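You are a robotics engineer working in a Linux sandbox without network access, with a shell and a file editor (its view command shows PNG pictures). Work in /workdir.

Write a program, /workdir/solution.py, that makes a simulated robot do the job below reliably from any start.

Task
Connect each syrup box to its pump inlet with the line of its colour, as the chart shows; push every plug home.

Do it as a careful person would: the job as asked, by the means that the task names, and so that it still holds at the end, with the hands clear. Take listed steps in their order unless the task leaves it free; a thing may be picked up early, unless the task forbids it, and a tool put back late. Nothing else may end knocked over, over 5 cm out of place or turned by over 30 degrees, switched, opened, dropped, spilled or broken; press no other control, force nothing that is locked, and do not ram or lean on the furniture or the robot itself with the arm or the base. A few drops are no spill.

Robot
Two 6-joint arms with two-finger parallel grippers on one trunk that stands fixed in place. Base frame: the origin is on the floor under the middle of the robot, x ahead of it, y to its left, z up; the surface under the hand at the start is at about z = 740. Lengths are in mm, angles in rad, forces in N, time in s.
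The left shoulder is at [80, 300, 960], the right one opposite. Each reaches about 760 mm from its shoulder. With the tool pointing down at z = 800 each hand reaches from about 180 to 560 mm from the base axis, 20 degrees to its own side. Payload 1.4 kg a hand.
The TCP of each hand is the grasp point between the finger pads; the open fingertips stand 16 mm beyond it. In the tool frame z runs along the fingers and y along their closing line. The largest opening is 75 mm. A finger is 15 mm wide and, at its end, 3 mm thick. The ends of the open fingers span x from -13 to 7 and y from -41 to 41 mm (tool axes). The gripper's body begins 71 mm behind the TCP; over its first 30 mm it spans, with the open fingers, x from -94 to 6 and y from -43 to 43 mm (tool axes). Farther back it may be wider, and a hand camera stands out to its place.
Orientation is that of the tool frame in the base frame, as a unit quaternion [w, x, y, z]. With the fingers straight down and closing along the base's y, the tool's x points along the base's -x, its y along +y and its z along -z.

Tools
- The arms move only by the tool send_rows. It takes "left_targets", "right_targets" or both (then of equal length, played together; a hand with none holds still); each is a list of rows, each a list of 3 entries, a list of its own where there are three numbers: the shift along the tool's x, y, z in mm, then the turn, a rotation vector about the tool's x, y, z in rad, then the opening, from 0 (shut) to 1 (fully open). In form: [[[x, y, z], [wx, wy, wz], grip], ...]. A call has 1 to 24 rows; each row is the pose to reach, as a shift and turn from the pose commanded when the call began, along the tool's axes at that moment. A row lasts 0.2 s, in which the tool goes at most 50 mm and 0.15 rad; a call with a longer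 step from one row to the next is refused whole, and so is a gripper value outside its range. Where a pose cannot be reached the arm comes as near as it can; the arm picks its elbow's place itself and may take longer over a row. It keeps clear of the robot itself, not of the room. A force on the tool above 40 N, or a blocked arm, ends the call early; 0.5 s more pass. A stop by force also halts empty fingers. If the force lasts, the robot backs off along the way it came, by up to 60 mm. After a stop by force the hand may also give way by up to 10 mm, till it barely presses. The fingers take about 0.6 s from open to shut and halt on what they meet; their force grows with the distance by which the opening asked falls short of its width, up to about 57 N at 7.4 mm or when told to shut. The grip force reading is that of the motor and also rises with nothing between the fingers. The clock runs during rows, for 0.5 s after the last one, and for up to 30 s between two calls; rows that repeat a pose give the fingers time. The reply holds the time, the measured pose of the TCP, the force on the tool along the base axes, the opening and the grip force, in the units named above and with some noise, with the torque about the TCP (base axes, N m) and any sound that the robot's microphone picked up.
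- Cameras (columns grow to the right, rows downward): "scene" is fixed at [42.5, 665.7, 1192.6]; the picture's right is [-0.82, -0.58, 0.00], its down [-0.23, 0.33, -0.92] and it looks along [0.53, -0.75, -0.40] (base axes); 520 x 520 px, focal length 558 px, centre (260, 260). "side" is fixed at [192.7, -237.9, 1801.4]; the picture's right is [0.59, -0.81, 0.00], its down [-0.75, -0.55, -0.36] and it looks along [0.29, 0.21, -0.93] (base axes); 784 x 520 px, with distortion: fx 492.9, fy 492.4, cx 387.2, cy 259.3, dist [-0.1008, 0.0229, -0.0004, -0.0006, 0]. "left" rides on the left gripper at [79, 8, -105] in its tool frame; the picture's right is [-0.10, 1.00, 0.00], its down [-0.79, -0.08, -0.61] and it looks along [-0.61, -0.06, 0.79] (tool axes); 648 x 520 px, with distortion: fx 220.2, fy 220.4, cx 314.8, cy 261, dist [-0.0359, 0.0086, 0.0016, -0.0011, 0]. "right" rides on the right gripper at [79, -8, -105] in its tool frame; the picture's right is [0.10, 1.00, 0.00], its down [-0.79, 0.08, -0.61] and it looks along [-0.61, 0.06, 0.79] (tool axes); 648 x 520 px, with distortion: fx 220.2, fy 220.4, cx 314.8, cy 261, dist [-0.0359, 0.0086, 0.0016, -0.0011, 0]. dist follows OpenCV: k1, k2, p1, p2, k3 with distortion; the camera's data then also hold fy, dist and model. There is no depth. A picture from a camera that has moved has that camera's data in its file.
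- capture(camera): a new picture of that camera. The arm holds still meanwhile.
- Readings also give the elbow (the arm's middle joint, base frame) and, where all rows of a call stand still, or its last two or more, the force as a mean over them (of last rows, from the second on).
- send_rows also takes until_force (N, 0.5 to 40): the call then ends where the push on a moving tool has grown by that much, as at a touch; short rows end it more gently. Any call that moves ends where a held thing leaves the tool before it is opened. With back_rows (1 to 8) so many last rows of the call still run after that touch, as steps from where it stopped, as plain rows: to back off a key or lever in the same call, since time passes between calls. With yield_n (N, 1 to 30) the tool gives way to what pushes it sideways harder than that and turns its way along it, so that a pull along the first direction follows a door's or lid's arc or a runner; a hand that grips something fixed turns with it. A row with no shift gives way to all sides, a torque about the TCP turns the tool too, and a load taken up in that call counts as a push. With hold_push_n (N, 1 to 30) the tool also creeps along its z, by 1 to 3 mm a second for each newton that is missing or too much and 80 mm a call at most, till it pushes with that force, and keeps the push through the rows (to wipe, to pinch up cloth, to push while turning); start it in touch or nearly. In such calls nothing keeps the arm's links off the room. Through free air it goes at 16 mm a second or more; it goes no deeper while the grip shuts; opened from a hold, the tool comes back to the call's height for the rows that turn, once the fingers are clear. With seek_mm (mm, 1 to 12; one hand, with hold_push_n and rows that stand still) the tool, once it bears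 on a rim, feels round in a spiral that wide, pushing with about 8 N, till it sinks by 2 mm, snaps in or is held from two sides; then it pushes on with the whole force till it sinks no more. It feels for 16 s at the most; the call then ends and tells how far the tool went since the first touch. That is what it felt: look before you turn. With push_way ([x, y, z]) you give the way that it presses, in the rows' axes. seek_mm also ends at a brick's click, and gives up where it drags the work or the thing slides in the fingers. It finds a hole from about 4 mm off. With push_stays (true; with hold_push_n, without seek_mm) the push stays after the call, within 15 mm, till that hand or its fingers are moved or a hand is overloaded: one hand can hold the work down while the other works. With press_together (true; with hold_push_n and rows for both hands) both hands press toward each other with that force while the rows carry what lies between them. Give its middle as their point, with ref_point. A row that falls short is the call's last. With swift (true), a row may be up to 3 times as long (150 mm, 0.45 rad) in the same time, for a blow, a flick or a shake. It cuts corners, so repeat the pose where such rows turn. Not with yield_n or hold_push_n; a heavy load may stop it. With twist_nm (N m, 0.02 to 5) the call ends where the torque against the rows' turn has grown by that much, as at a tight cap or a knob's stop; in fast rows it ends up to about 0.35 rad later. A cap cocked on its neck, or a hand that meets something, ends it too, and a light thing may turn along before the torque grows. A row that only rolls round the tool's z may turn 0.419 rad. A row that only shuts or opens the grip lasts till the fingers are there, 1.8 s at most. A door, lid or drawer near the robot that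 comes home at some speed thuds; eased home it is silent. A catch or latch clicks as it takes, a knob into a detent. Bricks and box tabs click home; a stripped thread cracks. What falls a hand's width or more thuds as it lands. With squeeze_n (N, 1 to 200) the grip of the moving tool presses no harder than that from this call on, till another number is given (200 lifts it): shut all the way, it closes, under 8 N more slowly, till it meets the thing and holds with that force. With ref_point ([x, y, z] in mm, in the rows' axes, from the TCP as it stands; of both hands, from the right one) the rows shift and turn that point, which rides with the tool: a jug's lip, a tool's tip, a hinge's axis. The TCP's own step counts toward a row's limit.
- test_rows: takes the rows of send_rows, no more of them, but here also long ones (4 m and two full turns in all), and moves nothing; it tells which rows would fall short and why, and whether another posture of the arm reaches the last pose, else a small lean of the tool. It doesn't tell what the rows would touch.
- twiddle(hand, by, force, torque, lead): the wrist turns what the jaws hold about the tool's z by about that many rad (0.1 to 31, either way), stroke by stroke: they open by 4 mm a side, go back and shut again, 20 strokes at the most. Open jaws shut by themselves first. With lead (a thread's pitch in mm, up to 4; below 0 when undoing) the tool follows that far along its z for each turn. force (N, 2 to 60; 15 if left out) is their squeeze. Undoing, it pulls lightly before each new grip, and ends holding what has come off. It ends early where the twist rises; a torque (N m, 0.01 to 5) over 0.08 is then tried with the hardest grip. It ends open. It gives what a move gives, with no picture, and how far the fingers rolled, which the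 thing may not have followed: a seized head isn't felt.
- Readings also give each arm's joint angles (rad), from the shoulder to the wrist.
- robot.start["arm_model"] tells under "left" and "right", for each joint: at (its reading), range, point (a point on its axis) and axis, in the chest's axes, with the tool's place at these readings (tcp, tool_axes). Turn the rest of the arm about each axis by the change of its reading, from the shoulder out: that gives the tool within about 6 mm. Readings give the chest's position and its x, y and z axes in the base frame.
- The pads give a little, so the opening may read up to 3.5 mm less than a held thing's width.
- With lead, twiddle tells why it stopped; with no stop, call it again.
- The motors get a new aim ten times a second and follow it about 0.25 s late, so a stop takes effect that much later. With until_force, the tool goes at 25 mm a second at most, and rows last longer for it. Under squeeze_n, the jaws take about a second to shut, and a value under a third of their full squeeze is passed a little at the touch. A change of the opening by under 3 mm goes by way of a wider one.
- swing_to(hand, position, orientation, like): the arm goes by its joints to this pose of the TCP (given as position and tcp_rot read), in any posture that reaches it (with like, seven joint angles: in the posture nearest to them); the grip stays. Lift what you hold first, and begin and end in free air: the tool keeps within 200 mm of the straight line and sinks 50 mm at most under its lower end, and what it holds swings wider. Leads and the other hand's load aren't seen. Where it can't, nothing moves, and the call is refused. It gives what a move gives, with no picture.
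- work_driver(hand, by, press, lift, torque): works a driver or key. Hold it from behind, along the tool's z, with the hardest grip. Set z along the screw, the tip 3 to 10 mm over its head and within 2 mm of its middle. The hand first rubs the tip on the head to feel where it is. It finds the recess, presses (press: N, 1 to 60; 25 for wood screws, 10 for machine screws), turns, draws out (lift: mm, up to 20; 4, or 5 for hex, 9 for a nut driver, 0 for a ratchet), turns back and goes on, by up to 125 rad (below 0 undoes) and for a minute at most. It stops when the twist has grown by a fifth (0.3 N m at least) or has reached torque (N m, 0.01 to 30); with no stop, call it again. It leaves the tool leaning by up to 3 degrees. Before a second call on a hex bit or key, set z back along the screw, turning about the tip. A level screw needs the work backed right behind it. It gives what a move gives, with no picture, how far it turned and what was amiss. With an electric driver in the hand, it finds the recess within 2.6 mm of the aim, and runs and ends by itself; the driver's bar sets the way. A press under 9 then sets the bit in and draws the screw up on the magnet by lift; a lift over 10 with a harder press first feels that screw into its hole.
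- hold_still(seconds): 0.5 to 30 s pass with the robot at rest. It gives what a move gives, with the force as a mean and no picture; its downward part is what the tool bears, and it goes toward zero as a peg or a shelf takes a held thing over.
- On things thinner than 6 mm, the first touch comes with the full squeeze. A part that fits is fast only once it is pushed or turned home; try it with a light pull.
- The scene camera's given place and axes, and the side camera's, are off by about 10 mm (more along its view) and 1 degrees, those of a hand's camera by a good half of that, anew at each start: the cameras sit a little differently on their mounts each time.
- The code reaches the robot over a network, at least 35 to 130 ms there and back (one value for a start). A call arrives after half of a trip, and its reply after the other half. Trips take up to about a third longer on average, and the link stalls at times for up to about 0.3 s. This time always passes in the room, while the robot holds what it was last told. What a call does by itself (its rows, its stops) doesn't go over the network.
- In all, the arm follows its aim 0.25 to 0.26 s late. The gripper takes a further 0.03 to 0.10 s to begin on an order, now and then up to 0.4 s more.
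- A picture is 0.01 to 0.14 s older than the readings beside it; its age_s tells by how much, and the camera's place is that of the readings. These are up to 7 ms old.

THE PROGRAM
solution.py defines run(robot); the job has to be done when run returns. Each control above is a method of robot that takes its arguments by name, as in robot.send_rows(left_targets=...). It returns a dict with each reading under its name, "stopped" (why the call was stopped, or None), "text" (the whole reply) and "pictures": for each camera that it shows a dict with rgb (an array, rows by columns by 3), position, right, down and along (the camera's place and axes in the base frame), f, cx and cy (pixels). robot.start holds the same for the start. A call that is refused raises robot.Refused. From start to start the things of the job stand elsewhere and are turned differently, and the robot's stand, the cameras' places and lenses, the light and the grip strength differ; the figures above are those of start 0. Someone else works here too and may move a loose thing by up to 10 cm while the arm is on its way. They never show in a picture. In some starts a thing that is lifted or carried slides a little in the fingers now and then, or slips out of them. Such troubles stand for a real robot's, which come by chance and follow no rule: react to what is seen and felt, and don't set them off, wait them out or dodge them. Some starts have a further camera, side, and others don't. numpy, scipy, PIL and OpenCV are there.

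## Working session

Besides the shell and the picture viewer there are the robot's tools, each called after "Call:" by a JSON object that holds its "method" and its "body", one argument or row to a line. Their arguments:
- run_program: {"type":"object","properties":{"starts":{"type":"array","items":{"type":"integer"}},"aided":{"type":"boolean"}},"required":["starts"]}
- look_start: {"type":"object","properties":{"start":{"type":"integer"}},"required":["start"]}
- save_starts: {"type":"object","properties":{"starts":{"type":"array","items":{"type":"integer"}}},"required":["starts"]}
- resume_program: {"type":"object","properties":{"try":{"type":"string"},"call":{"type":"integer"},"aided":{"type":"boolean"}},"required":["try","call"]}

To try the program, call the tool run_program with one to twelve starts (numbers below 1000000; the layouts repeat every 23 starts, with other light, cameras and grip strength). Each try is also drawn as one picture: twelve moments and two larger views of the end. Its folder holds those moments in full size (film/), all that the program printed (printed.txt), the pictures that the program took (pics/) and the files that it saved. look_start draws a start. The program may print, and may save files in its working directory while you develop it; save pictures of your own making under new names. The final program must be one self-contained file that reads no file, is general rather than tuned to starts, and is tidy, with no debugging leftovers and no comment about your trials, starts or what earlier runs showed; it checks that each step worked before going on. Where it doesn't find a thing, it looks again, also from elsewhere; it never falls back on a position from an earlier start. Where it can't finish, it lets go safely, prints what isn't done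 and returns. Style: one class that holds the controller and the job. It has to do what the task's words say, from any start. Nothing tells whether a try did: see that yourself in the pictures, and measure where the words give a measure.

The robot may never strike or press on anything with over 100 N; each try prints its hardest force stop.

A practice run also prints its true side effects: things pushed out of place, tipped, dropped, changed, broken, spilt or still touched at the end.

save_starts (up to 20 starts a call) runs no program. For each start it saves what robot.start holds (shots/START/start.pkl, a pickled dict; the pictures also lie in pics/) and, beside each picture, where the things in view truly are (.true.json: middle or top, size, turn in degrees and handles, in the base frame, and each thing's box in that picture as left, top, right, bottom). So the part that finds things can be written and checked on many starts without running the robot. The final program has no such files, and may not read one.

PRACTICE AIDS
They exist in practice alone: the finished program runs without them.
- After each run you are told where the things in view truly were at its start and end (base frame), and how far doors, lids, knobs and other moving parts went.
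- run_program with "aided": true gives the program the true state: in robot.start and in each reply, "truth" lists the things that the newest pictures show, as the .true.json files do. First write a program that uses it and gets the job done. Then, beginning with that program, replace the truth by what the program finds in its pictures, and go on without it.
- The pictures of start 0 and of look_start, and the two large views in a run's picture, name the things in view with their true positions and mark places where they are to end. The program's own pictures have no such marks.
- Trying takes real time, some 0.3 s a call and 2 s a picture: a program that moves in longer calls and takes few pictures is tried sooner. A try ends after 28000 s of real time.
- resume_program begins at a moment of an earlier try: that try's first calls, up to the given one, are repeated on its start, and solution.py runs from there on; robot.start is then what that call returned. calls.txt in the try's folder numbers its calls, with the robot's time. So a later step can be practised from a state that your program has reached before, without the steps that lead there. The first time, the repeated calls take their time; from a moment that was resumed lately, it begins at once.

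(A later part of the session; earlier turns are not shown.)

```bash
cd /workdir && cat parts/2vision.py
```

```text
    # ---------------------------------------------------------------- pictures

    def snap(self, arm):
        """A new picture from a hand camera, turned upright, with its colour maps."""
        picture = self.robot.capture(camera=arm.name)["pictures"][arm.name]
        rgb = np.asarray(picture["rgb"])[::-1, ::-1].astype(np.float32)
        size = np.array(rgb.shape[1::-1])
        view = Record(
            arm=arm, joints=arm.joints, opening=self.reading[arm.name + "_opening"], size=size,
            focal=np.array([picture["f"], picture.get("fy", picture["f"])]),
            centre=size - 1 - np.array([picture["cx"], picture["cy"]]),
            lens=np.array(picture.get("dist", np.zeros(5))) * [1, 1, -1, -1, 1])
        self.place_camera(view)
        self.mask_view(view)
        if arm.gains is None:
            arm.gains = self.balance(view, rgb)
        view.rgb = rgb * arm.gains
        view.maps = self.colour_maps(view.rgb, np.clip((rgb[..., 0] - 238) / 14, 0, 1))
        return view

    def balance(self, view, rgb):
        """A camera's gains that give the table under its hand a standard colour."""
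        spots = np.mgrid[0:150:5, -150:150:5, 0:1].reshape(3, -1).T + [*view.tool[0][:2], TABLE]
        colours = self.sample(rgb, self.project(view, spots)) + 1
        unclipped = colours[colours[:, 0] <= max(240, np.percentile(colours[:, 0], 20))]
        tint = np.median(unclipped / unclipped[:, 2:], axis=0)
        return np.float32(TABLE_COLOUR / (tint * np.percentile(colours[:, 2], 75)))

    @staticmethod
    def colour_maps(rgb, glare):
        """How well each pixel fits each colour, from 0 to 1."""
        def above(excess, blur):
            return np.clip(excess / blur + 0.5, 0, 1)

        smooth = cv2.GaussianBlur(rgb, (0, 0), 0.6)
        hue, saturation, value = cv2.split(cv2.cvtColor(smooth, cv2.COLOR_RGB2HSV))
        maps = {}
        for colour, (middle, tolerance, least) in COLOURS.items():
            if colour in ("orange", "yellow"):  # overexposure turns them greener
                middle, tolerance = middle + 5 * glare, tolerance + 4 * glare
            if colour == "orange":  # where it is as dim as cardboard it has to be purer
                least = np.clip(least + (200 - value) / 220, least, 0.73)
            maps[colour] = (above(tolerance - np.abs((hue - middle + 180) % 360 - 180), 3)
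                            * above(saturation - least, 0.1) * above(value - 25, 15))
        near = np.ones((9, 9))
        grey = maps["grey"] = smooth.min(axis=2)
        maps["pale"] = np.log((grey + 12) ** 2 / (value + 12))
        maps["white"] = above(0.36 - saturation, 0.12)
        maps["bright"] = above(grey / (cv2.dilate(grey, near) + 1) - 0.7, 0.3)
        maps["dark"] = above(0.68 - value / (cv2.dilate(value, near) + 1), 0.3)
        return maps

    def place_camera(self, view):
        arm = view.arm
        mount = self.state[arm.slot][7:]
        position, turn, view.pivots, view.hinges = self.forward(
            arm, view.joints + self.offsets(arm, view.joints))
        view.tool = position, turn
        view.eye = position + turn @ (arm.camera[0] + mount[:3])
        view.axes = turn @ self.turn(mount[3:]) @ arm.camera[1]

    @staticmethod
    def project(view, points):
        """Pixels of points; those out of sight fall outside the picture."""
        local = (points - view.eye) @ view.axes
        depth = np.maximum(local[..., 2], 0.4 * np.hypot(local[..., 0], local[..., 1]) + 1e-6)
        x, y = local[..., 0] / depth, local[..., 1] / depth
        k1, k2, p1, p2, k3 = view.lens
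        r = x * x + y * y
        gain = 1 + r * (k1 + r * (k2 + r * k3))
        bent = np.stack([x * gain + 2 * p1 * x * y + p2 * (r + 2 * x * x),
                         y * gain + 2 * p2 * x * y + p1 * (r + 2 * y * y)], -1)
        return bent * view.focal + view.centre

    @staticmethod
    def rays(view, pixels):
        bent = (np.reshape(pixels, (-1, 1, 2)) - view.centre) / view.focal
        flat = cv2.undistortPoints(bent, np.eye(3), view.lens).reshape(-1, 2)
        return np.c_[flat, np.ones(len(flat))] @ view.axes.T

    def on_level(self, view, pixels, height):
        rays = self.rays(view, pixels)
        return view.eye + rays * (height - view.eye[2]) / np.minimum(rays[:, 2:], -1e-3)

    @staticmethod
    def sample(image, pixels, outside=0.0):
        shape = pixels.shape[:-1]
        values = cv2.remap(image, pixels.reshape(shape[0], -1, 2).astype(np.float32), None,
                           cv2.INTER_LINEAR, borderValue=(outside,) * 3)
        return values.reshape(shape + image.shape[2:])

    @staticmethod
    def finger_outline(opening, side):
        """A finger's outer edge, its end and its inner front edge, in the tool frame."""
        lines = ([(5.7, 2.8, 15), (5.7, 7.55, -11.5), (5.7, 20.4, -42)],
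                 [(5.2, 0.4, 16), (5.2, 1.4, 16)],
                 [(-16.1, 0.2, 5), (-50.4, 2.2, -35)])
        return [(np.array(line) + Y * opening / 2) * [1, side, 1] for line in lines]

    def cover(self, view, solids):
        """The pixels that convex solids cover, each given by its corners."""
        mask = np.zeros(view.size[::-1], np.float32)
        for corners in solids:
            if np.max((corners - view.eye) @ view.axes[:, 2]) > 30:
                pixels = np.rint(self.project(view, corners)).astype(np.int32)
                cv2.fillConvexPoly(mask, cv2.convexHull(pixels), 1.0)
        return mask

    def plug_corners(self, centre, axis):
        aside = self.unit(np.cross(Z, axis))
        spokes = SPOKES[:, 1:] @ [aside, np.cross(axis, aside)]
        return centre + np.vstack([along * axis + radius * spokes for along, radius in (
            (BARREL_END, BARREL_RADIUS), (-BARREL_END, BARREL_RADIUS), (FERRULE_END - 10, 3))])

    def mask_view(self, view):
        """Notes the pixels that the camera's own gripper covers, and plugs off the table."""
        position, turn = view.tool
        parts = [np.array(list(itertools.product((-90, 8), (-46, 46), (-62, -190))), float)]
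        for side in (1, -1):
            root = np.array([(8, 31, -62), (8, 31, -78), (8, 2, -62), (-90, 2, -71),
                             (-90, 28, -71), (5.7, 0, 16), (-8, 0, 13), (5.7, 7.5, -11.5)])
            outer, end, inner = self.finger_outline(view.opening, side)
            parts += [(root + Y * view.opening / 2) * [1, side, 1],
                      np.vstack([outer[:2], end, inner])]
        hand = self.cover(view, [position + part @ turn.T for part in parts])
        plugs = [self.seat(port) for port in self.ports if port.done]
        if view.arm.held:
            plugs.append((position + turn @ view.arm.held.centre, turn @ view.arm.held.axis))
        raised = self.cover(view, [self.plug_corners(*plug) for plug in plugs])
        view.hand = cv2.dilate(hand, np.ones((5, 5)))
        view.hidden = np.maximum(view.hand, cv2.dilate(raised, np.ones((3, 3))))

    def in_sight(self, view, points, mask):
        return self.sample(mask, self.project(view, points), 1.0) < 0.5

    def find_edges(self, view, inside, points, along, outward, reach):
        """Looks across a model outline for the place where the map called inside ends.

        Gives the pixels found, the outline's normals in the picture, and which are sure.
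        """
        pixels = self.project(view, points)
        normals = self.unit((self.project(view, points + 0.1 * along) - pixels)[:, ::-1] * [1, -1])
        out = self.project(view, points + 0.1 * outward) - pixels
        normals *= np.sign(np.sum(out * normals, axis=1, keepdims=True))
        steps = np.arange(-reach - 2, reach + 2.01, 0.5)
        across = pixels[:, None] + steps[:, None] * normals[:, None]
        rgb, member = self.sample(view.rgb, across), self.sample(view.maps[inside], across)
        slope = np.linalg.norm(rgb[:, 4:] + rgb[:, 3:-1] - rgb[:, 1:-3] - rgb[:, :-4], axis=2) / 2
        before, middle, after = slope[:, 1:-3], slope[:, 2:-2], slope[:, 3:-1]
        drop = (member[:, :-8] - member[:, 8:]) * (middle >= np.maximum(before, after))
        score = drop * np.sqrt(middle) * np.exp(-0.5 * (steps[4:-4] / reach) ** 2)
        best = np.arange(len(points)), score.argmax(axis=1)
        bend = np.minimum(before - 2 * middle + after, -1e-6)[best]
        shift = steps[4:-4][best[1]] + 0.25 * np.clip((before - after)[best] / bend, -1, 1)
        found = pixels + shift[:, None] * normals
        framed = np.all((found > 3) & (found < view.size - 4), axis=1)
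        return found, normals, framed & (drop[best] > 0.4) & (middle[best] > 7)

    def misfit(self, view, points, found, normals):
        """Distances from found edges in pixels, and their change with the points' places."""
        probes = self.project(view, points + 0.01 * np.array([0 * X, X, Y, Z])[:, None])
        distances = np.sum((probes - found) * normals, axis=2)
        return distances[0], (distances[1:] - distances[0]).T / 0.01

    # ------------------------------------------------------------- calibration

    def front(self, name):
        """The foot of a front's middle, and its axes: x leads into the box or pump."""
        x, y, heading = self.state[self.slots[name]]
        return np.array([x, y, TABLE]), self.turn(heading * Z)

    def socket(self, name, index=2):
        """A socket's mouth and the way into it; the pump's count from the left."""
        foot, axes = self.front(name)
        return foot + axes @ [0, INLET_PITCH * (2 - index), SOCKET_HEIGHT], axes[:, 0]

    def seat(self, port):
        """Centre and axis of the barrel of a plug that is home."""
        mouth, way = self.socket(port.front, port.index)
        return mouth - BARREL_END * way, way

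    @staticmethod
    def front_outline(name):
        """Rings and label of a front in its own axes: (map, points, outward directions)."""
        if name == "pump":
            rings = [12 * SPOKES + [0, INLET_PITCH * i, SOCKET_HEIGHT] for i in range(-2, 3)]
            return [("bright", np.vstack(rings), np.vstack([SPOKES] * 5))]
        label = np.vstack([np.linspace((0, -50, 128.3), (0, 50, 128.3), 20),
                           np.linspace((0, -50, 90.4), (0, 50, 90.4), 20),
                           np.linspace((0, 54.3, 95), (0, 54.3, 124), 8),
                           np.linspace((0, -54.3, 95), (0, -54.3, 124), 8)])
        return [("white", 14.4 * SPOKES + SOCKET_HEIGHT * Z, SPOKES),
                (name, label, np.repeat([Z, -Z, Y, -Y], [20, 20, 8, 8], axis=0))]

    def match_front(self, view, name, reach):
        foot, axes = self.front(name)
        rows, expected = [np.zeros((0, 7))], 0
        for inside, local, outward in self.front_outline(name):
            points = foot + local @ axes.T
            shown = self.in_sight(view, points, view.hidden)
            shown &= np.linalg.norm(points - view.eye, axis=1) < SIGHT
            shown &= self.unit(points - view.eye) @ axes[:, 0] > 0.25
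            if shown.any():
                found, normals, sure = self.find_edges(
                    view, inside, points, np.cross(outward, X) @ axes.T, outward @ axes.T, reach)
                rows.append(np.c_[local, found, normals][sure & shown])
                expected += shown.sum()
        return Record(name=name, rows=np.vstack(rows), expected=expected)

    def match_fronts(self, view, names, reach):
        self.mask_view(view)
        return [self.match_front(view, name, reach) for name in sorted(names)]

    def match_fingers(self, view, reach):
        position, turn = view.tool
        rows = []
        for side in (1, -1):
            lines = self.finger_outline(view.opening, side)
            for line, outward, count in zip(lines, (side * Y, Z, -side * Y), (14, 3, 14)):
                for a, b in zip(line, line[1:]):
                    local = np.linspace(a, b, count)
                    found, normals, sure = self.find_edges(
                        view, "dark", position + local @ turn.T, turn @ self.unit(b - a),
                        turn @ outward, reach)
                    rows.append(np.c_[local, found, normals][sure])
        return Record(name="fingers", rows=np.vstack(rows), expected=90)

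    def equations(self, view, match):
        """A match's misfit and its change with the calibration and the joints' slack."""
        origin, axes = view.tool if match.name == "fingers" else self.front(match.name)
        points = origin + match.rows[:, :3] @ axes.T
        misfit, rates = self.misfit(view, points, match.rows[:, 3:5], match.rows[:, 5:])
        table = np.zeros((len(points), len(self.state) + 6))
        own = table[:, view.arm.slot]
        own[:, 7:10] = -rates @ view.tool[1]
        own[:, 10:] = np.cross(rates, points - view.eye) @ view.tool[1]
        if match.name != "fingers":
            for j in range(6):
                own[:, j] = np.cross(rates, points - view.pivots[j]) @ view.hinges[j]
            own[:, 6] = own[:, 1] * self.reach_of(view.arm, view.joints)
            table[:, -6:] = own[:, :6]
            table[:, self.slots[match.name]] = np.c_[rates[:, :2],
                                                     np.cross(points - origin, rates)[:, 2]]
        return misfit, table

    def adjust(self, view, rounds):
        """One robust Kalman update of the calibration from a picture.

        Each round is a function that matches the model anew and the misfit to allow in it.
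        Gives the names of the matches that fit in the end, and of those that do not.
        """
        arm, count = view.arm, len(self.state)
        prior = np.r_[self.state, np.zeros(6)]
        stiffness = np.zeros((count + 6, count + 6))
        stiffness[:count, :count] = np.linalg.inv(self.spread)
        stiffness[count:, count:] = np.diag(JOINT_SLACK ** -2)
        for matcher, allowed in rounds:
            matches = [match for match in matcher() if match.expected]
            for _ in range(2):
                now = np.r_[self.state, arm.slack]
                normal, pull = stiffness.copy(), stiffness @ (prior - now)
                for match in matches:
                    match.misfit, table = self.equations(view, match)
                    weighted = table.T / (1 + (match.misfit / allowed) ** 2) ** 2 / 0.4 ** 2
                    normal += weighted @ table
                    pull -= weighted @ match.misfit
                now += np.linalg.solve(normal, pull)
                self.state, arm.slack = now[:count], now[count:]
                self.place_camera(view)
        self.spread = np.linalg.inv(normal)[:count, :count]
        good = {m.name for m in matches if np.sum(np.abs(m.misfit) < 0.5) > 0.5 * m.expected}
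        return good, {m.name for m in matches} - good

    def calibrate_mount(self, view):
        """Finds how the camera sits on its gripper from the open fingers in its picture."""
        saved = self.state.copy(), self.spread
        outlines = [self.finger_outline(view.opening, side) for side in (1, -1)]
        inner, outer = [], []
        for side, (edge, end, front) in zip((1, -1), outlines):
            for line, outward in ((edge[:2], side * Y), (edge[1:], side * Y), (front, -side * Y)):
                inner += list(np.linspace(*line, 8) - 1.5 * outward)
                outer += list(np.linspace(*line, 8) + 2.5 * outward)
        shifts = np.array(list(itertools.product(np.arange(-18, 18.1, 1.5), repeat=3)))
        shade = np.log(view.rgb.max(axis=2) + 10)
        dark, light = (self.sample(shade, self.project(
            view, view.tool[0] + (np.array(points) - shifts[:, None]) @ view.tool[1].T))
            for points in (inner, outer))
        self.state[view.arm.slot][7:10] += shifts[np.clip(light - dark, -0.5, 0.5).sum(1).argmax()]
        self.place_camera(view)
        good, _ = self.adjust(view, [(lambda r=r: [self.match_fingers(view, r)], r / 2)
                                     for r in (4, 3, 2)])
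        if not good:
            self.state, self.spread = saved
        self.place_camera(view)
        self.mask_view(view)
        return bool(good)

    def blobs(self, view, image, height):
        """Places at a height where a colour is as thick as a plug, thickest first."""
        grid = GRID + height * Z
        shares = self.sample(image, self.project(view, grid))
        thick = cv2.GaussianBlur(shares, (0, 0), 7 / GRID_STEP)
        peaks = (thick == cv2.dilate(thick, np.ones((13, 13)))) & (thick > 0.42)
        return grid[peaks][np.argsort(-thick[peaks])]

    def find_mouths(self, view):
        """Places of sockets: of dark holes in pale rings, and behind the plugs that are home."""
        grey = np.log(view.maps["grey"] + 10)
        pit = cv2.GaussianBlur(grey, (0, 0), 3.0) - cv2.GaussianBlur(grey, (0, 0), 1.2)
        peaks = (pit == cv2.dilate(pit, np.ones((7, 7)))) & (pit > 0.08) & (view.hidden == 0)
        holes = self.on_level(view, np.argwhere(peaks)[:, ::-1] * 1.0, TABLE + SOCKET_HEIGHT)
        hole, ring, beyond = (
            np.percentile(self.sample(grey, self.project(view, holes[:, None] + radius * SPOKES)),
                          share, axis=1) for radius, share in ((0, 50), (8.5, 15), (18.5, 70)))
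        mouths = list(holes[(ring > beyond + 0.2) & (ring > hole + 0.15)])
        for port in self.ports:
            if port.done:
                seat, way = self.seat(port)
                barrels = self.blobs(view, view.maps[port.colour], SOCKET_HEIGHT)
                mouths += list(barrels[np.linalg.norm(barrels - seat, axis=1) < 55][:2]
                               + BARREL_END * way)
        return np.array([mouth for mouth in mouths if np.linalg.norm(mouth - view.eye) < SIGHT])

    def find_rings(self, view):
        """Pixels of the sockets seen from above: {front: [(index, pixel), ...]}."""
        mouths = self.find_mouths(view)
        if not len(mouths):
            return {}
        pixels = self.project(view, mouths)
        label = np.array(list(itertools.product([0], range(-40, 41, 10), range(48, 82, 4))))
        rings = {}
        for colour in COLOURS:
            share = self.sample(view.maps[colour],
                                self.project(view, mouths[:, None] + label)).mean(axis=1)
            if share.max() > 0.3:
                rings[colour] = [(2, pixels[share.argmax()])]
        for first, last in itertools.permutations(mouths, 2):
            span = first - last
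            if abs(span[1] / (4 * INLET_PITCH) - 1) < 0.25 and abs(span[0]) < 80:
                gaps = np.linalg.norm(np.linspace(first, last, 5)[:, None] - mouths, axis=2)
                if gaps.min(axis=1).max() < 8:
                    rings["pump"] = list(enumerate(pixels[gaps.argmin(axis=1)]))
        return rings

    def loosen(self, name, shift, turn):
        """Allows for a front having moved by about that much."""
        self.spread = self.spread.copy()
        self.spread[self.slots[name], self.slots[name]] += np.diag([shift, shift, turn]) ** 2

    def register(self, view, names, rings):
        """Fits the calibration to the fronts in a picture, leaving out those that do not fit.

        Those in rings are sought there, the others where they were. Gives those that fit.
        """
        names = names | set(rings)
        saved = self.state, self.spread, view.arm.slack
        while True:
            self.state, self.spread, view.arm.slack = saved[0].copy(), *saved[1:]
            self.place_camera(view)
            anchors = [self.anchor(view, name, rings[name]) for name in rings if name in names]
            rounds = [(lambda: anchors, 100.0)] * (2 if anchors else 0)
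            rounds += [(lambda r=r: self.match_fronts(view, names, r), r / 2)
                       for r in (6, 4, 2.5, 1.5)]
            good, bad = self.adjust(view, rounds)
            if not bad:
                self.found |= good
                return good
            names -= bad

    def anchor(self, view, name, rings):
        """A match of a front's ring centres; the front is put there if it is new or has moved."""
        pixels = np.array([pixel for _, pixel in rings])
        places = self.on_level(view, pixels, TABLE + SOCKET_HEIGHT)
        gap = np.linalg.norm(places - [self.socket(name, i)[0] for i, _ in rings], axis=1).max()
        doubt = 500 * np.sqrt(np.trace(self.spread[view.arm.slot, view.arm.slot][:6, :6]))
        if name not in self.found or name != "pump" and (view.seen or gap > 12 + doubt):
            self.state[self.slots[name]] = *places.mean(axis=0)[:2], 0.0
            self.loosen(name, 50, 0.2)
        elif view.seen:
            self.loosen(name, gap, gap / 100)
        rows = [[0, INLET_PITCH * (2 - index), SOCKET_HEIGHT, *pixel, *normal]
                for index, pixel in rings for normal in np.eye(2)]
        return Record(name=name, rows=np.array(rows), expected=len(rows))

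    def look(self, arm, search=False):
        """Takes a picture and calibrates by it; with search it also finds new and moved fronts."""
        view = self.snap(arm)
        saved = self.state, self.spread
        view.seen = self.register(view, self.found, {})
        rings = self.find_rings(view) if search else {}
        rings = {name: pixels for name, pixels in rings.items() if name not in view.seen}
        if rings:
            self.state, self.spread = saved
            view.seen = self.register(view, view.seen or self.found, rings)
        return view
```

```bash
cd /workdir && cat parts/3plugs.py parts/4chart.py; cat top.py replay.py mk.sh e9.py lg.sh dev.py t_pk2.py
```

```text
    # ------------------------------------------------------------------- plugs

    def barrel_outline(self, view, centre, axis):
        """Points of a barrel's silhouette, with the directions along and out of it."""
        sight = view.eye - centre
        ahead = sight @ axis
        up = self.unit(sight - ahead * axis)
        aside = np.cross(axis, up)
        graze = np.arccos(min(BARREL_RADIUS / max(sight @ up, 1e-6), 1.0))
        angles = (np.arange(40) - 19.5) * np.pi / 20
        spokes = np.outer(np.cos(angles), up) + np.outer(np.sin(angles), aside)
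        facing = np.abs(angles) < graze
        rows = []
        for end in (1, -1):
            lid_shown = end * ahead > BARREL_END
            for spoke in spokes[facing != lid_shown]:
                rows.append([end * BARREL_END * axis + BARREL_RADIUS * spoke,
                             np.cross(axis, spoke), spoke + end * axis])
        for side in (1, -1):
            spoke = np.cos(graze) * up + side * np.sin(graze) * aside
            for along in np.linspace(2 - BARREL_END, BARREL_END - 2, 9):
                rows.append([along * axis + BARREL_RADIUS * spoke, axis, spoke])
        points, along, outward = np.transpose(rows, (1, 0, 2))
        return centre + points, along, outward

    def barrel_shown(self, view, centre, axis, points):
        """Which outline points neither the fingers nor the plug's thin ends cover."""
        position, turn = view.tool
        free = self.in_sight(view, points, view.hand)
        free |= (points - position) @ turn[:, 0] > TIP[0] + 1
        rays = self.unit(points - view.eye)
        toward = np.sign((view.eye - centre) @ axis)
        for along in (17, 21, 25, 29):
            spot = centre + toward * along * axis - view.eye
            free &= np.linalg.norm(np.cross(rays, spot), axis=1) > 6.2
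        return free

    def fit_plug(self, view, colour, centre, axis, doubt):
        """Fits a plug's barrel to a picture, from a guess.

        doubt tells how far the guess may be off: along the axis, aside and upward,
        then in heading and in pitch. The result's fit is the share of the outline seen.
        """
        aside = self.unit(np.cross(Z, axis))
        frame = np.array([axis, aside, np.cross(axis, aside)])
        change, stiffness = np.zeros(5), np.diag(np.array(doubt, float) ** -2)
        plug = Record(colour=colour, centre=centre, axis=axis)
        for reach in (6, 5, 4, 3, 2, 1.5, 1.5):
            points, along, outward = self.barrel_outline(view, plug.centre, plug.axis)
            found, normals, sure = self.find_edges(view, colour, points, along, outward, reach)
            shown = self.barrel_shown(view, plug.centre, plug.axis, points)
            misfit, rates = self.misfit(view, points, found, normals)
            rates = rates @ frame.T
            table = np.c_[rates, rates[:, 1:] * ((points - plug.centre) @ plug.axis)[:, None]]
            table[:, 3:] -= rates[:, :1] * ((points - plug.centre) @ frame[1:].T)
            weighted = table.T * (sure & shown) / (1 + (2 * misfit / reach) ** 2) ** 2 / 0.4 ** 2
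            change -= np.linalg.solve(weighted @ table + stiffness,
                                      weighted @ misfit + stiffness @ change)
            plug.centre = centre + change[:3] @ frame
            plug.axis = self.unit(axis + change[3:] @ frame[1:])
        plug.fit = np.sum(sure & shown & (np.abs(misfit) < 0.7)) / max(shown.sum(), 20)
        return plug

    def plug_at(self, view, port):
        """The best fit of a plug that sticks in a port, home or not."""
        centre, axis = self.seat(port)
        return max((self.fit_plug(view, port.colour, centre - out * axis, axis,
                                  (4, 1.5, 1, 0.04, 0.04)) for out in (2, 10)),
                   key=lambda plug: plug.fit)

    def map_table(self, view):
        """Notes where each colour lies on the table, and what of the table is in sight."""
        solids = []
        for name in self.found:
            foot, axes = self.front(name)
            corners = np.array(list(itertools.product((0, 1), (-0.5, 0.5), (0.19, 1))))
            solids.append(foot + corners * SIZES[name] @ axes.T)
        view.blocked = np.maximum(view.hidden, self.cover(view, solids))
        view.loose = {colour: view.maps[colour] * (1 - view.blocked) for colour in COLOURS}

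    def plug_scores(self, view, colour, centres, headings):
        """How like a lying plug the picture is at each centre and heading, up to about 1."""
        axes = self.level(headings)
        sight = self.unit(view.eye - centres.mean(axis=0))
        across = self.unit(np.cross(axes, sight))

        def seen(image, alongs, asides):
            offsets = (np.reshape(alongs, (-1, 1, 1, 1)) * axes
                       + np.reshape(asides, (-1, 1, 1)) * across)
            return self.sample(image, self.project(view, centres[:, None, None, None] + offsets))

        own = view.loose[colour]
        barrel = seen(own, (-12, -6, 0, 6, 12), (-6, 0, 6)).mean(axis=(1, 2))
        flanks = seen(own, (-12, -4, 4, 12), (-12.5, 12.5)).mean(axis=(1, 2))
        necks = seen(own, (-26, -21, 21, 26), (-8, 8)).mean(axis=(1, 2))
        bare = sum(seen(own, (19 * end, 23 * end, 27 * end), 0).min(axis=(1, 2)) for end in (1, -1))
        hose = seen(own, (-34, -41, -48, -55), (-3, 0, 3)).max(axis=2).mean(axis=1)
        beyond = seen(own, (28, 34, 41, 48), (-3, 0, 3)).max(axis=2).mean(axis=1)
        nozzle, ferrule = (seen(view.maps["grey"], (20 * end, 25 * end), 0).mean(axis=(1, 2))
                           for end in (1, -1))
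        return (0.7 * (barrel - flanks) - 0.2 * (necks + bare) + 0.22 * (hose - beyond)
                + 0.08 * np.tanh((nozzle - ferrule) / 40))

    def find_plugs(self, view, colour):
        """The plugs of a colour that lie on the table in a picture."""
        plugs = []
        for centre in self.blobs(view, view.loose[colour], BARREL_RADIUS)[:12]:
            headings = np.arange(0, 360, 10) * DEG
            for step in (3.0, 1.0):
                centres = centre + step * np.mgrid[-2:3, -2:3, 0:1].reshape(3, -1).T
                scores = self.plug_scores(view, colour, centres, headings)
                i, j = np.unravel_index(scores.argmax(), scores.shape)
                centre, headings = centres[i], headings[j] + np.arange(-8, 9, 2) * DEG
            if scores.max() > 0.45:
                plug = self.fit_plug(view, colour, centre, self.level(headings[4]),
                                     (3, 3, 0.3, 0.06, 0.01))
                plug.quality = scores.max() + plug.fit / 2
                plug.distance = np.linalg.norm(centre - view.eye)
                plugs.append(plug)
        return plugs

    # ------------------------------------------------------------------- chart

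    @staticmethod
    def glyph(ink):
        """A digit's ink, set upright and scaled by its moments, as a unit vector."""
        m = cv2.moments(ink)
        size = np.sqrt(m["mu02"] / m["m00"]) / 6
        slant = m["mu11"] / m["mu02"] * size
        warp = np.array([[size, slant, m["m10"] / m["m00"] - 14 * (size + slant)],
                         [0, size, m["m01"] / m["m00"] - 14 * size]])
        small = cv2.warpAffine(ink, warp, (29, 29), flags=cv2.INTER_LINEAR | cv2.WARP_INVERSE_MAP)
        small = cv2.GaussianBlur(small, (0, 0), 1.2) - cv2.GaussianBlur(small, (0, 0), 4)
        return small.ravel() / np.linalg.norm(small)

    def read_chart(self, view):
        """Adds up how much the digit beside each colour's line looks like 1 to 5."""
        foot, axes = self.front("pump")
        up, aside = np.mgrid[320:-90:-1, 250:-320:-1]
        sheet = np.stack([202 + 0.47 * up, aside, 135 + 0.88 * up], -1)  # it leans back
        pixels = self.project(view, foot + sheet @ axes.T)
        blocked = self.sample(view.blocked, pixels, 1.0) > 0.5
        light = self.sample(view.rgb.max(axis=2), pixels)
        ink = 1 - light / (cv2.morphologyEx(light, cv2.MORPH_CLOSE, np.ones((25, 25))) + 1)
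        bold = cv2.morphologyEx(np.uint8((ink > 0.3) | blocked), cv2.MORPH_OPEN, np.ones((3, 3)))
        _, marks, boxes, middles = cv2.connectedComponentsWithStats(bold)
        digits = np.flatnonzero((boxes[:, 3] > 21) & (boxes[:, 3] < 42) & (boxes[:, 2] < 36))
        types = np.array([
            self.glyph(cv2.polylines(np.zeros((90, 90), np.float32),
                                     [20 + 2 * np.int32(stroke).reshape(-1, 2)], False, 1, 8))
            for stroke in DIGITS])
        for row, colour in enumerate(COLOURS):
            _, parts, sizes, _ = cv2.connectedComponentsWithStats(
                np.uint8(self.sample(view.loose[colour], pixels) > 0.5))
            if len(digits) == 0 or len(sizes) < 2 or sizes[1:, 4].max() < 300:
                continue
            spots = np.argwhere(parts == 1 + sizes[1:, 4].argmax())[:, ::-1]
            gaps = middles[digits] - spots[spots[:, 0] > spots[:, 0].max() - 20].mean(axis=0)
            for digit in digits[(np.abs(gaps[:, 1]) < 18) & (gaps[:, 0] > 15) & (gaps[:, 0] < 110)]:
                own = cv2.dilate(np.float32(marks == digit), np.ones((3, 3)))
                likeness = types @ self.glyph(np.float32(own * ink))
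                self.chart[row] += likeness - likeness.mean()

    def inlets(self):
        """The index of each colour's inlet, or None while the chart is not read beyond doubt."""
        rows, best = linear_sum_assignment(-self.chart)
        totals = sorted(self.chart[rows, order].sum() for order in itertools.permutations(rows))
        return dict(zip(COLOURS, best)) if totals[-1] - totals[-2] > 0.25 else None

from replay import *
import re
run=sys.argv[1]; s,C=calls(run); cs=caps(C); a,b=int(sys.argv[2]),int(sys.argv[3])
hs=[int(m) for m in re.findall(r'^(?:HANDLE|TUG) (\d+)',open('runs/'+run+'/log.txt').read(),re.M)]+[cs[-1]]
ims=[];lab=[]
G=np.moveaxis(np.mgrid[640:190:-1.5,480:-480:-1.5,744:745][...,0],0,2)
for n in hs:
    if not a<=n<=b: continue
    two=[c for c in cs if c<=n][-2:]; im=np.zeros(G.shape,'f4')
    for c in two:
        j,v=view_at(s,C,c); t=j.sample(v.rgb,j.project(v,G)); m=v.arm.side*G[...,1]>0; im[m]=t[m]
    ims.append(im[:,:,::-1].clip(0,255).astype('u1').copy()); lab.append(str(n))
mont(ims,'tmp/a.jpg',3,1,lab=lab)
import pickle, numpy as np, cv2, glob, types, sys
np.set_printoptions(precision=2, suppress=True, linewidth=220)
from mont import mont
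def source(): return ''.join(open(f).read() for f in sorted(glob.glob('/workdir/parts/*.py')))
import traceback
S=types.ModuleType("S"); S.traceback=traceback; S.log=print; S.H=lambda *a:''; S.G=lambda g: g and ((g.arm.name,g.sense,round(g.tilt*57.3)),round(g.lean*57.3),g.opening,g.direct,round(g.cost,1)); exec(compile(source(),'src','exec'),S.__dict__)
class Fake:
    class Refused(Exception): pass
    n=0
    def capture(s,camera): return {'pictures':{camera:s.pic}}
def calls(run):
    f=open(glob.glob('/workdir/runs/%s/calls.pkl'%run)[0],'rb'); start=pickle.load(f); C={}
    while True:
        try: n,k,kw,d=pickle.load(f)
        except EOFError: break
        C[n]=(k,kw,d)
    return start,C
def at(start,C,n,job=None):
    k,kw,d=C[n]; st=pickle.loads(d['job'])
    if job is None:
        r=Fake(); r.start=start; job=S.SyrupLines(r); vars(job).update(st)
        for h,a in job.arms.items():
            if not hasattr(a,'held'): a.held=None
            if not hasattr(a,'leash'): a.leash=45
            if not hasattr(a,'strain'): a.strain=np.zeros(6)
            if getattr(a,'gains',None) is None:
                j0=S.SyrupLines(r); r.pic=start['pictures'][h]; j0.snap(j0.arms[h]); a.gains=j0.arms[h].gains
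    else:
        job.reading=st['reading']
        for h in job.arms: job.arms[h].joints=st['arms'][h].joints
    p=dict(d['pic']); p['rgb']=cv2.imdecode(p['rgb'],1); job.robot.pic=p; job.robot.truth=d.get('truth')
    return job,job.arms[kw['camera']]
def pic(C,n):
    k,kw,d=C[n]; im=cv2.imdecode(d['pic']['rgb'],1)[:,:,::-1]
    return (im[::-1,::-1] if kw['camera'] in('left','right') else im).copy()
def caps(C): return [n for n in C if C[n][0]=='capture']
def show(v,*sets,sc=2,crop=None,mask=False):
    im=cv2.resize(v.rgb[:,:,::-1].clip(0,255).astype('u1'),None,fx=sc,fy=sc,interpolation=cv2.INTER_CUBIC)
    if mask: im[cv2.Canny(cv2.resize((v.hand*255).astype('u1'),None,fx=sc,fy=sc),50,100)>0]=(0,255,0)
    for pts,col in zip(sets,[(255,0,255),(255,255,0),(0,255,255)]):
        pts=np.array(pts)
        if len(pts)==0: continue
        if pts.shape[-1]==3: pts=S.SyrupLines.project(v,pts)
        for q in pts: cv2.circle(im,tuple((((q+.5)*sc-.5)*16).astype(int)),12,col,-1,cv2.LINE_AA,4)
    if crop: im=im[crop[1]*sc:crop[3]*sc,crop[0]*sc:crop[2]*sc].copy()
    return im
def fronts(job): return np.vstack([job.front(n)[0]+o[1]@job.front(n)[1].T for n in job.found for o in job.front_outline(n)])
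def view_at(start,C,n,search=True):
    j,arm=at(start,C,n); v=j.look(arm,search); return j,v
if __name__=='__main__':
    start,C=calls(sys.argv[1]); cs=caps(C); a,b=int(sys.argv[2]),int(sys.argv[3]); cs=[n for n in cs if a<=n<=b]
    crop=len(sys.argv)>4
    mont([pic(C,n)[170:400,200:460].copy() if crop else pic(C,n) for n in cs],'tmp/a.jpg',4 if len(cs)>6 or crop else 3,(1.5 if crop else 0.65 if len(cs)>6 else 0.8),lab=['%d %s'%(n,C[n][1]['camera']) for n in cs])
#!/bin/bash
cd /workdir; cat parts/*.py dev.py $1 > solution.py; python3 -m py_compile solution.py
def run(robot):
    global TIME_LIMIT
    TIME_LIMIT=1300
    r=Rec(robot); j=r.job=SyrupLines(r)
    try: j.run()
    except Exception: log(traceback.format_exc())
    log('END',j.reading['clock'],[(p.colour,p.front) for p in j.ports if not p.done])
#!/bin/bash
# lg.sh run from-pattern lines
grep -v "^   ?" runs/$1/log.txt | grep -m1 -A$3 -- "$2" | sed -E 's/ +/ /g; s/\[ /[/g; s/ False$//; s/np.float64//g; s/stopped in (row [0-9]+).*blocked.*/\1/' | cut -c1-200 | awk '/^ F|^#/{printf "%s",$0; next} {printf "\n%s",$0}'; echo


# ======================= development harness =======================
import pickle, time, traceback
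np.set_printoptions(precision=2, suppress=True, linewidth=220)
_LOG = open("log.txt", "w")
def log(*a):
    print(*a, file=_LOG, flush=True)
class Rec:
    def __init__(s, robot):
        s.r = robot; s.start = robot.start; s.Refused = robot.Refused; s.n = 0; s.truth = robot.start.get("truth"); s.job = None
        s.f = open("calls.pkl", "wb"); pickle.dump(robot.start, s.f)
    def __getattr__(s, k):
        fn = getattr(s.r, k)
        def g(**kw):
            try: r = fn(**kw)
            except s.Refused as e:
                log("REFUSED", k, e); raise
            s.n += 1
            if r.get("truth"): s.truth = r["truth"]
            if r.get("stopped"): log("#%d STOPPED" % s.n, r["stopped"])
            for line in r["text"].split("\n"):
                if not line.startswith(("clock", "left_", "right_", "chest", "taken", "left joints", "right joints", "truth", "stops so far", "stopped in")): log("#%d   ~" % s.n, line[:200])
            d = {a: b for a, b in r.items() if a not in ("pictures", "text", "left", "right", "scene", "side")}
            if k == "capture":
                p = dict(r["pictures"][kw["camera"]]); p["rgb"] = cv2.imencode(".png", p["rgb"])[1]; d["pic"] = p
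                d["job"] = pickle.dumps({a: b for a, b in vars(s.job).items() if a not in ("robot", "views", "ground") and not callable(b)})
            pickle.dump((s.n, k, kw, d), s.f); s.f.flush()
            return r
        return g
def restore(robot, run, n):
    import glob
    f = open(glob.glob('/workdir/runs/%s/calls.pkl' % run)[0], 'rb'); start = pickle.load(f)
    while True:
        m, k, kw, d = pickle.load(f)
        if m == n: break
    r = Rec(robot); r.start = start; r.n = n
    r.f = open("calls.pkl", "wb"); pickle.dump(start, r.f)
    j = r.job = SyrupLines(r); vars(j).update(pickle.loads(d['job']))
    return r, j
def tr(r, name):
    return [(t['centre'], t.get('yaw'), t.get('tilt')) for t in (r.truth or []) if t['name'].startswith(name)]
def G(g):
    return g and "%s lean%d sk%d o%d %s %.1f" % ((g.arm.name, g.sense, round(g.tilt / DEG)), round(g.lean / DEG), round(g.skew / DEG), g.opening, "direct" if g.direct else "relay", g.cost)
def H(j, arm):
    P, R = j.pose(arm); h = arm.held; c = P + R @ (h.centre + 2 * h.axis); a = R @ h.axis
    o = "held %s %.1f" % (h.centre, np.degrees(np.arctan2(h.axis[2], -h.axis[0])))
    T = tr(j.robot, h.colour + " plug")
    if T:
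        t = min(T, key=lambda t: np.linalg.norm(t[0] - c)); o += " true-est %s yaw %s/%.1f tilt %s/%.1f" % (t[0] - c, t[1], np.degrees(np.arctan2(a[1], a[0])), t[2], np.degrees(np.arccos(a[2])))
    return o
import glob,numpy as np
from sm import nums
A=[]
for run in sorted(glob.glob('runs/01[89]*')+glob.glob('runs/020*')):
    P=[]
    for l in open(run+'/log.txt'):
        t=l.split()
        if not t: continue
        if t[0]=='HANDLE': P=[]; h=[]; name=t[1]+t[3][0]+('P' if t[4]=='pump' else 'B')
        if t[0]=='hold': h.append(nums(l))
        if t[0]=='peck': pk=nums(l)
        if t[0]=='F' and t[1]=='3.0' and (not P or P[-1][0]!=pk[0]): P.append((pk[0],pk[2],*nums(l)[2:4],pk[5]))
        if t[0] in('DONE','INSERT') and P:
            A.append((run[5:],name,t[0],sum(x[3] for x in h),sum(x[4] for x in h),P)); P=[]
print(len(A),np.bincount([len(a[5]) for a in A if a[2]=='DONE']))
for a in A:
    if len(a[5])>3: print(*a[:3],'z%.1f p%.1f'%a[3:5],' '.join('(%.0f,%.1f)'%p[2:4] for p in a[5]))
X=np.array([(a[3],a[4],a[5][-1][3],a[5][-1][1]) for a in A if a[2]=='DONE'])
print(np.linalg.lstsq(np.c_[X[:,:2],np.ones(len(X))],X[:,2],rcond=None)[0],np.percentile(X[:,2],[2,10,50,90,98]))
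Q=np.array([(p[3],a[2]=='DONE' and p is a[5][-1]) for a in A for p in a[5][:1]])
for lo in range(-4,4): m=(Q[:,0]>=lo)&(Q[:,0]<lo+1); print(lo,m.sum(),Q[m,1].mean().round(2) if m.any() else '')
```

```bash
cd /workdir && python3 top.py 023_start61 200 700
```

```text
(no output)
```

View /workdir/tmp/a.jpg

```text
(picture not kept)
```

```bash
cd /workdir && ./lg.sh 023_start61 "HANDLE 344" 22; ./lg.sh 023_start61 "HANDLE 440" 50; grep "? green green" runs/023_start61/log.txt
```

```text
HANDLE 344 507.4 green green ('right', 1, 42) lean0 sk0 o33 direct 0.0
 look_for 347 1.0 [(array([115.53, -36.34, -0. ]), -2, (0.76), (0.25))]#348 ~ right hand out of reach, approached as far as the arm can: row 17 (row 17: the arm would meet the robot's body; short by 7.0 mm and 0.105 rad)
 PICK FAILED
HANDLE 355 528.5 green green ('right', 1, 42) lean0 sk-26 o39 direct 0.9
 look_for 359 0.14 []
 hoses 10.0
 clasp 363 ('right', 1, 42) lean0 sk-26 o33 direct 0.9 5.5 [-4.64 -2.4 -0.78] width 9.8
 PICK FAILED
HANDLE 371 560.4 green green ('right', 1, 42) lean0 sk0 o33 direct 0.0#373 ~ right hand out of reach, approached as far as the arm can: row 21 (row 21: the arm would meet the robot's body; short by 3.0 mm and 0.0 rad)
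 PICK FAILED
HANDLE 380 578.2 yellow yellow ('left', 1, 42) lean0 sk0 o33 direct 0.0
 look_for 382 0.11 [(array([-0.15, 0.11, -0.14]), 63, (1.28), (0.75))]
 clasp 386 ('left', 1, 42) lean0 sk0 o33 direct 0.0 -3.0 [1.03 -0.78 2.82] width 16.5
 present 391 True [506.26 301.35 -0.02] held [-7.49 0. 16.19] 42.3
 hold 391 [0. 0.3 0.5] 0.0 0.64
 gap 11 394 True [-10.71 1.91 2.7 ] [0.92 -0.12 -0.83 6.08 -0.31 -3.49]
 gap 5 396 True [-4.77 -0.4 2.94] [-0.05 2.2 1.28 0.42 -1.68 -4.65]
 hold 396 [0. 0.3 0. ] -0.5 0.92
 peck 397 [0. 1.6] [1.44 -0.54 -0.15] F 3.0 [0.7 -0.42 0.7 ] [-3.4, -0.4, 0.5] F 6.5 [1.81 -0.47 1.64] [-6.7, -0.4, -2.6]

HANDLE 440 662.4 green green ('right', 1, 42) lean0 sk-13 o35 direct 0.4
 look_for 443 0.5 []
 PICK FAILED
HANDLE 448 678.5 green green ('right', 1, 42) lean-10 sk0 o33 direct 2.8
 look_for 452 0.45 []
 PICK FAILED
HANDLE 458 697.1 green green ('right', -1, 25) lean0 sk0 o33 relay 4.0
 look_for 461 0.03 []
 hoses 10.0
 clasp 465 ('right', -1, 25) lean0 sk0 o26 relay 4.0 5.5 [0.67 0.53 1.03] width 4.2
 PICK FAILED
HANDLE 472 724.9 green green ('right', 1, 42) lean0 sk0 o33 direct 0.0
 look_for 475 0.55 [(array([22.88, -25.34, -0.16]), 13, (0.79), (0.21))]
 hoses 10.0
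 clasp 479 ('right', 1, 42) lean0 sk0 o26 direct 0.0 5.5 [2.48 0.9 2.02] width 4.4
 PICK FAILED
HANDLE 490 754.7 green green ('left', 1, 25) lean0 sk0 o33 relay 3.5
 look_for 493 1.0 []
 PICK FAILED
HANDLE 502 776.2 green green ('right', 1, 42) lean0 sk0 o33 direct 0.0
 look_for 505 0.8 []
 PICK FAILED
HANDLE 510 790.7 green green ('right', 1, 42) lean0 sk0 o33 direct 0.9
 look_for 513 1.0 []
 PICK FAILED
HANDLE 518 808.1 green green ('right', 1, 42) lean0 sk0 o33 direct 2.5
 look_for 521 0.99 [(array([62.15, 8.62, 0.03]), 37, (0.81), (0.17))]
 look_for 523 0.55 [(array([20.6 , -17.29, -0.14]), 17, (0.76), (0.21))]
 hoses 10.0
 clasp 527 ('right', 1, 42) lean0 sk0 o26 direct 2.5 5.5 [3.06 1.74 5.23] width 4.4
 PICK FAILED
HANDLE 534 837.3 green green ('right', -1, 10) lean0 sk0 o33 relay 4.3
 look_for 537 0.68 []
 PICK FAILED
HANDLE 542 852.1 green green ('left', 1, 10) lean0 sk13 o35 relay 4.2
 look_for 546 0.62 [(array([37.84, -1.69, 0.05]), -13, (0.81), (0.19))]
 look_for 549 0.78 [(array([-28.17, 14.73, -0.01]), 170, (0.85), (0.25)), (array([34.53, -27.11, -0.08]), 17, (0.76), (0.19))]
 look_for 551 0.08 []
 clasp 555 ('left', -1, 10) lean0 sk0 o33 relay 4.8 -3.0 [-2.87 -4.11 8.84] width 4.9
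 PICK FAILED
HANDLE 562 886.7 green green ('left', 1, 25) lean0 sk0 o33 relay 3.5
 look_for 565 0.46 [(array([22.37, -28.66, -0. ]), 21, (0.77), (0.21))]
 look_for 567 0.76 [(array([125.01, -26.98, 0.11]), -11, (0.78), (0.33))]
 PICK FAILED
TUG 572 green [350.83 78.43 749. ] (array([342., 12., 740.]), 'left', 0.0, 0)
 hose 0 0.0
HANDLE 579 914.1 green green ('right', -1, 10) lean0 sk0 o33 relay 4.3
 look_for 583 0.0 [(array([-67.15, 19.48, 0.04]), 172, (0.85), (0.31))]
 hoses 10.0
 clasp 587 ('right', -1, 10) lean0 sk0 o26 relay 4.3 5.5 [2.3 -1.41 1.73] width 5.9
 PICK FAILED
   ? green green [ 329. -257.  749.] -88 1.4 ('right', 1, 42) lean0 sk13 o35 direct 0.4 16.6
   ? green green [ 340. -277.  749.] -90 1.39 ('right', 1, 42) lean0 sk13 o35 direct 0.4 8.9
   ? green green [ 340. -277.  749.] -90 1.36 ('right', 1, 42) lean-10 sk0 o33 direct 0.3 8.8
   ? green green [ 339. -279.  749.] -90 1.3 ('right', 1, 42) lean0 sk13 o35 direct 0.4 4.9
   ? green green [ 340. -280.  749.] -90 1.36 ('right', 1, 42) lean-10 sk0 o33 direct 0.3 4.8
   ? green green [ 339. -286.  749.] -67 1.39 ('right', 1, 42) lean0 sk0 o33 direct 0.0 4.4
   ? green green [ 349. -316.  749.] -98 1.4 ('right', 1, 42) lean-10 sk0 o33 direct 0.3 4.8
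   ? green green [388.  75. 749.] 12 0.79 ('right', 1, 42) lean0 sk0 o33 direct 0.0 2.0
   ? green green [233. 126. 749.] 108 0.72 ('right', 1, 42) lean0 sk0 o33 direct 0.0 -6.6
   ? green green [299.  51. 749.] 174 0.73 ('right', 1, 42) lean0 sk-26 o39 direct 0.9 0.8
   ? green green [224. 149. 749.] 94 0.72 ('right', 1, 42) lean0 sk0 o33 direct 0.0 -6.6
   ? green green [314.  64. 749.] -9 0.71 ('left', 1, 10) lean0 sk0 o33 relay 3.8 7.4
   ? green green [314.  69. 749.] 143 0.83 ('right', 1, 42) lean0 sk-13 o35 direct 0.4 -0.7
   ? green green [315.  69. 749.] 142 0.84 ('right', 1, 42) lean-10 sk0 o33 direct 2.8 3.6
   ? green green [316.  68. 749.] 142 0.8 ('right', -1, 25) lean0 sk0 o33 relay 4.0 7.1
   ? green green [367.  88. 749.] 25 0.94 ('right', 1, 42) lean0 sk0 o33 direct 0.0 -2.2
   ? green green [235.  29. 749.] -96 0.82 ('left', 1, 25) lean0 sk0 o33 relay 3.5 -3.7
   ? green green [355.  71. 749.] 29 0.86 ('right', 1, 42) lean0 sk0 o33 direct 0.0 -0.3
   ? green green [236. 170. 749.] 97 0.7 ('right', 1, 42) lean0 sk0 o33 direct 0.9 -5.6
   ? green green [295.  72. 749.] 106 0.76 ('right', 1, 42) lean0 sk0 o33 direct 2.5 2.9
   ? green green [301.  83. 749.] -172 0.79 ('right', -1, 10) lean0 sk0 o33 relay 4.3 6.7
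   ? green green [301.  82. 749.] -168 0.78 ('left', 1, 10) lean0 sk13 o35 relay 4.2 10.6
   ? green green [351.  77. 749.] -17 0.84 ('left', 1, 25) lean0 sk0 o33 relay 3.5 6.9
   ? green green [351.  78. 749.] -13 0.84 None 15.9
   ? green green [351.  78. 749.] -14 0.88 ('right', -1, 10) lean0 sk0 o33 relay 4.3 11.4
   ? green green [235.  31. 749.] -95 0.79 ('right', -1, 25) lean0 sk0 o33 relay 4.0 -1.0
   ? green green [239.  13. 749.] -88 0.76 ('right', 1, -5) lean0 sk26 o39 relay 4.5 1.6
   ? green green [235.  31. 749.] -95 0.77 None 9.6
   ? green green [240.  15. 749.] -86 0.78 ('left', -1, -5) lean0 sk-26 o39 relay 6.0 7.0
   ? green green [239.  15. 749.] -86 0.76 None 13.7
   ? green green [240.  15. 749.] -86 0.73 ('left', 1, 25) lean0 sk0 o33 relay 6.0 11.3
   ? green green [299.  62. 749.] -161 0.77 None 19.8
   ? green green [236. 230. 749.] 91 0.84 ('left', 1, 10) lean0 sk0 o33 relay 3.8 -3.6
   ? green green [230. 226. 749.] 93 0.75 ('left', -1, 25) lean0 sk0 o33 relay 4.5 -0.3
   ? green green [237. 218. 749.] 91 0.83 ('left', 1, 10) lean0 sk0 o33 relay 6.3 3.0
   ? green green [352.  70. 749.] -19 0.71 ('right', 1, 42) lean0 sk0 o33 direct 2.5 11.1
   ? green green [237. 216. 749.] 91 0.81 None 9.3
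   ? green green [355.  82. 749.] 20 0.81 ('left', -1, 10) lean0 sk13 o35 relay 5.2 16.8
   ? green green [236. 230. 749.] 90 0.81 ('left', -1, 25) lean0 sk0 o33 relay 7.0 7.8
   ? green green [352.  53. 749.] -27 0.7 ('left', 1, 25) lean0 sk0 o33 relay 3.5 8.9
```

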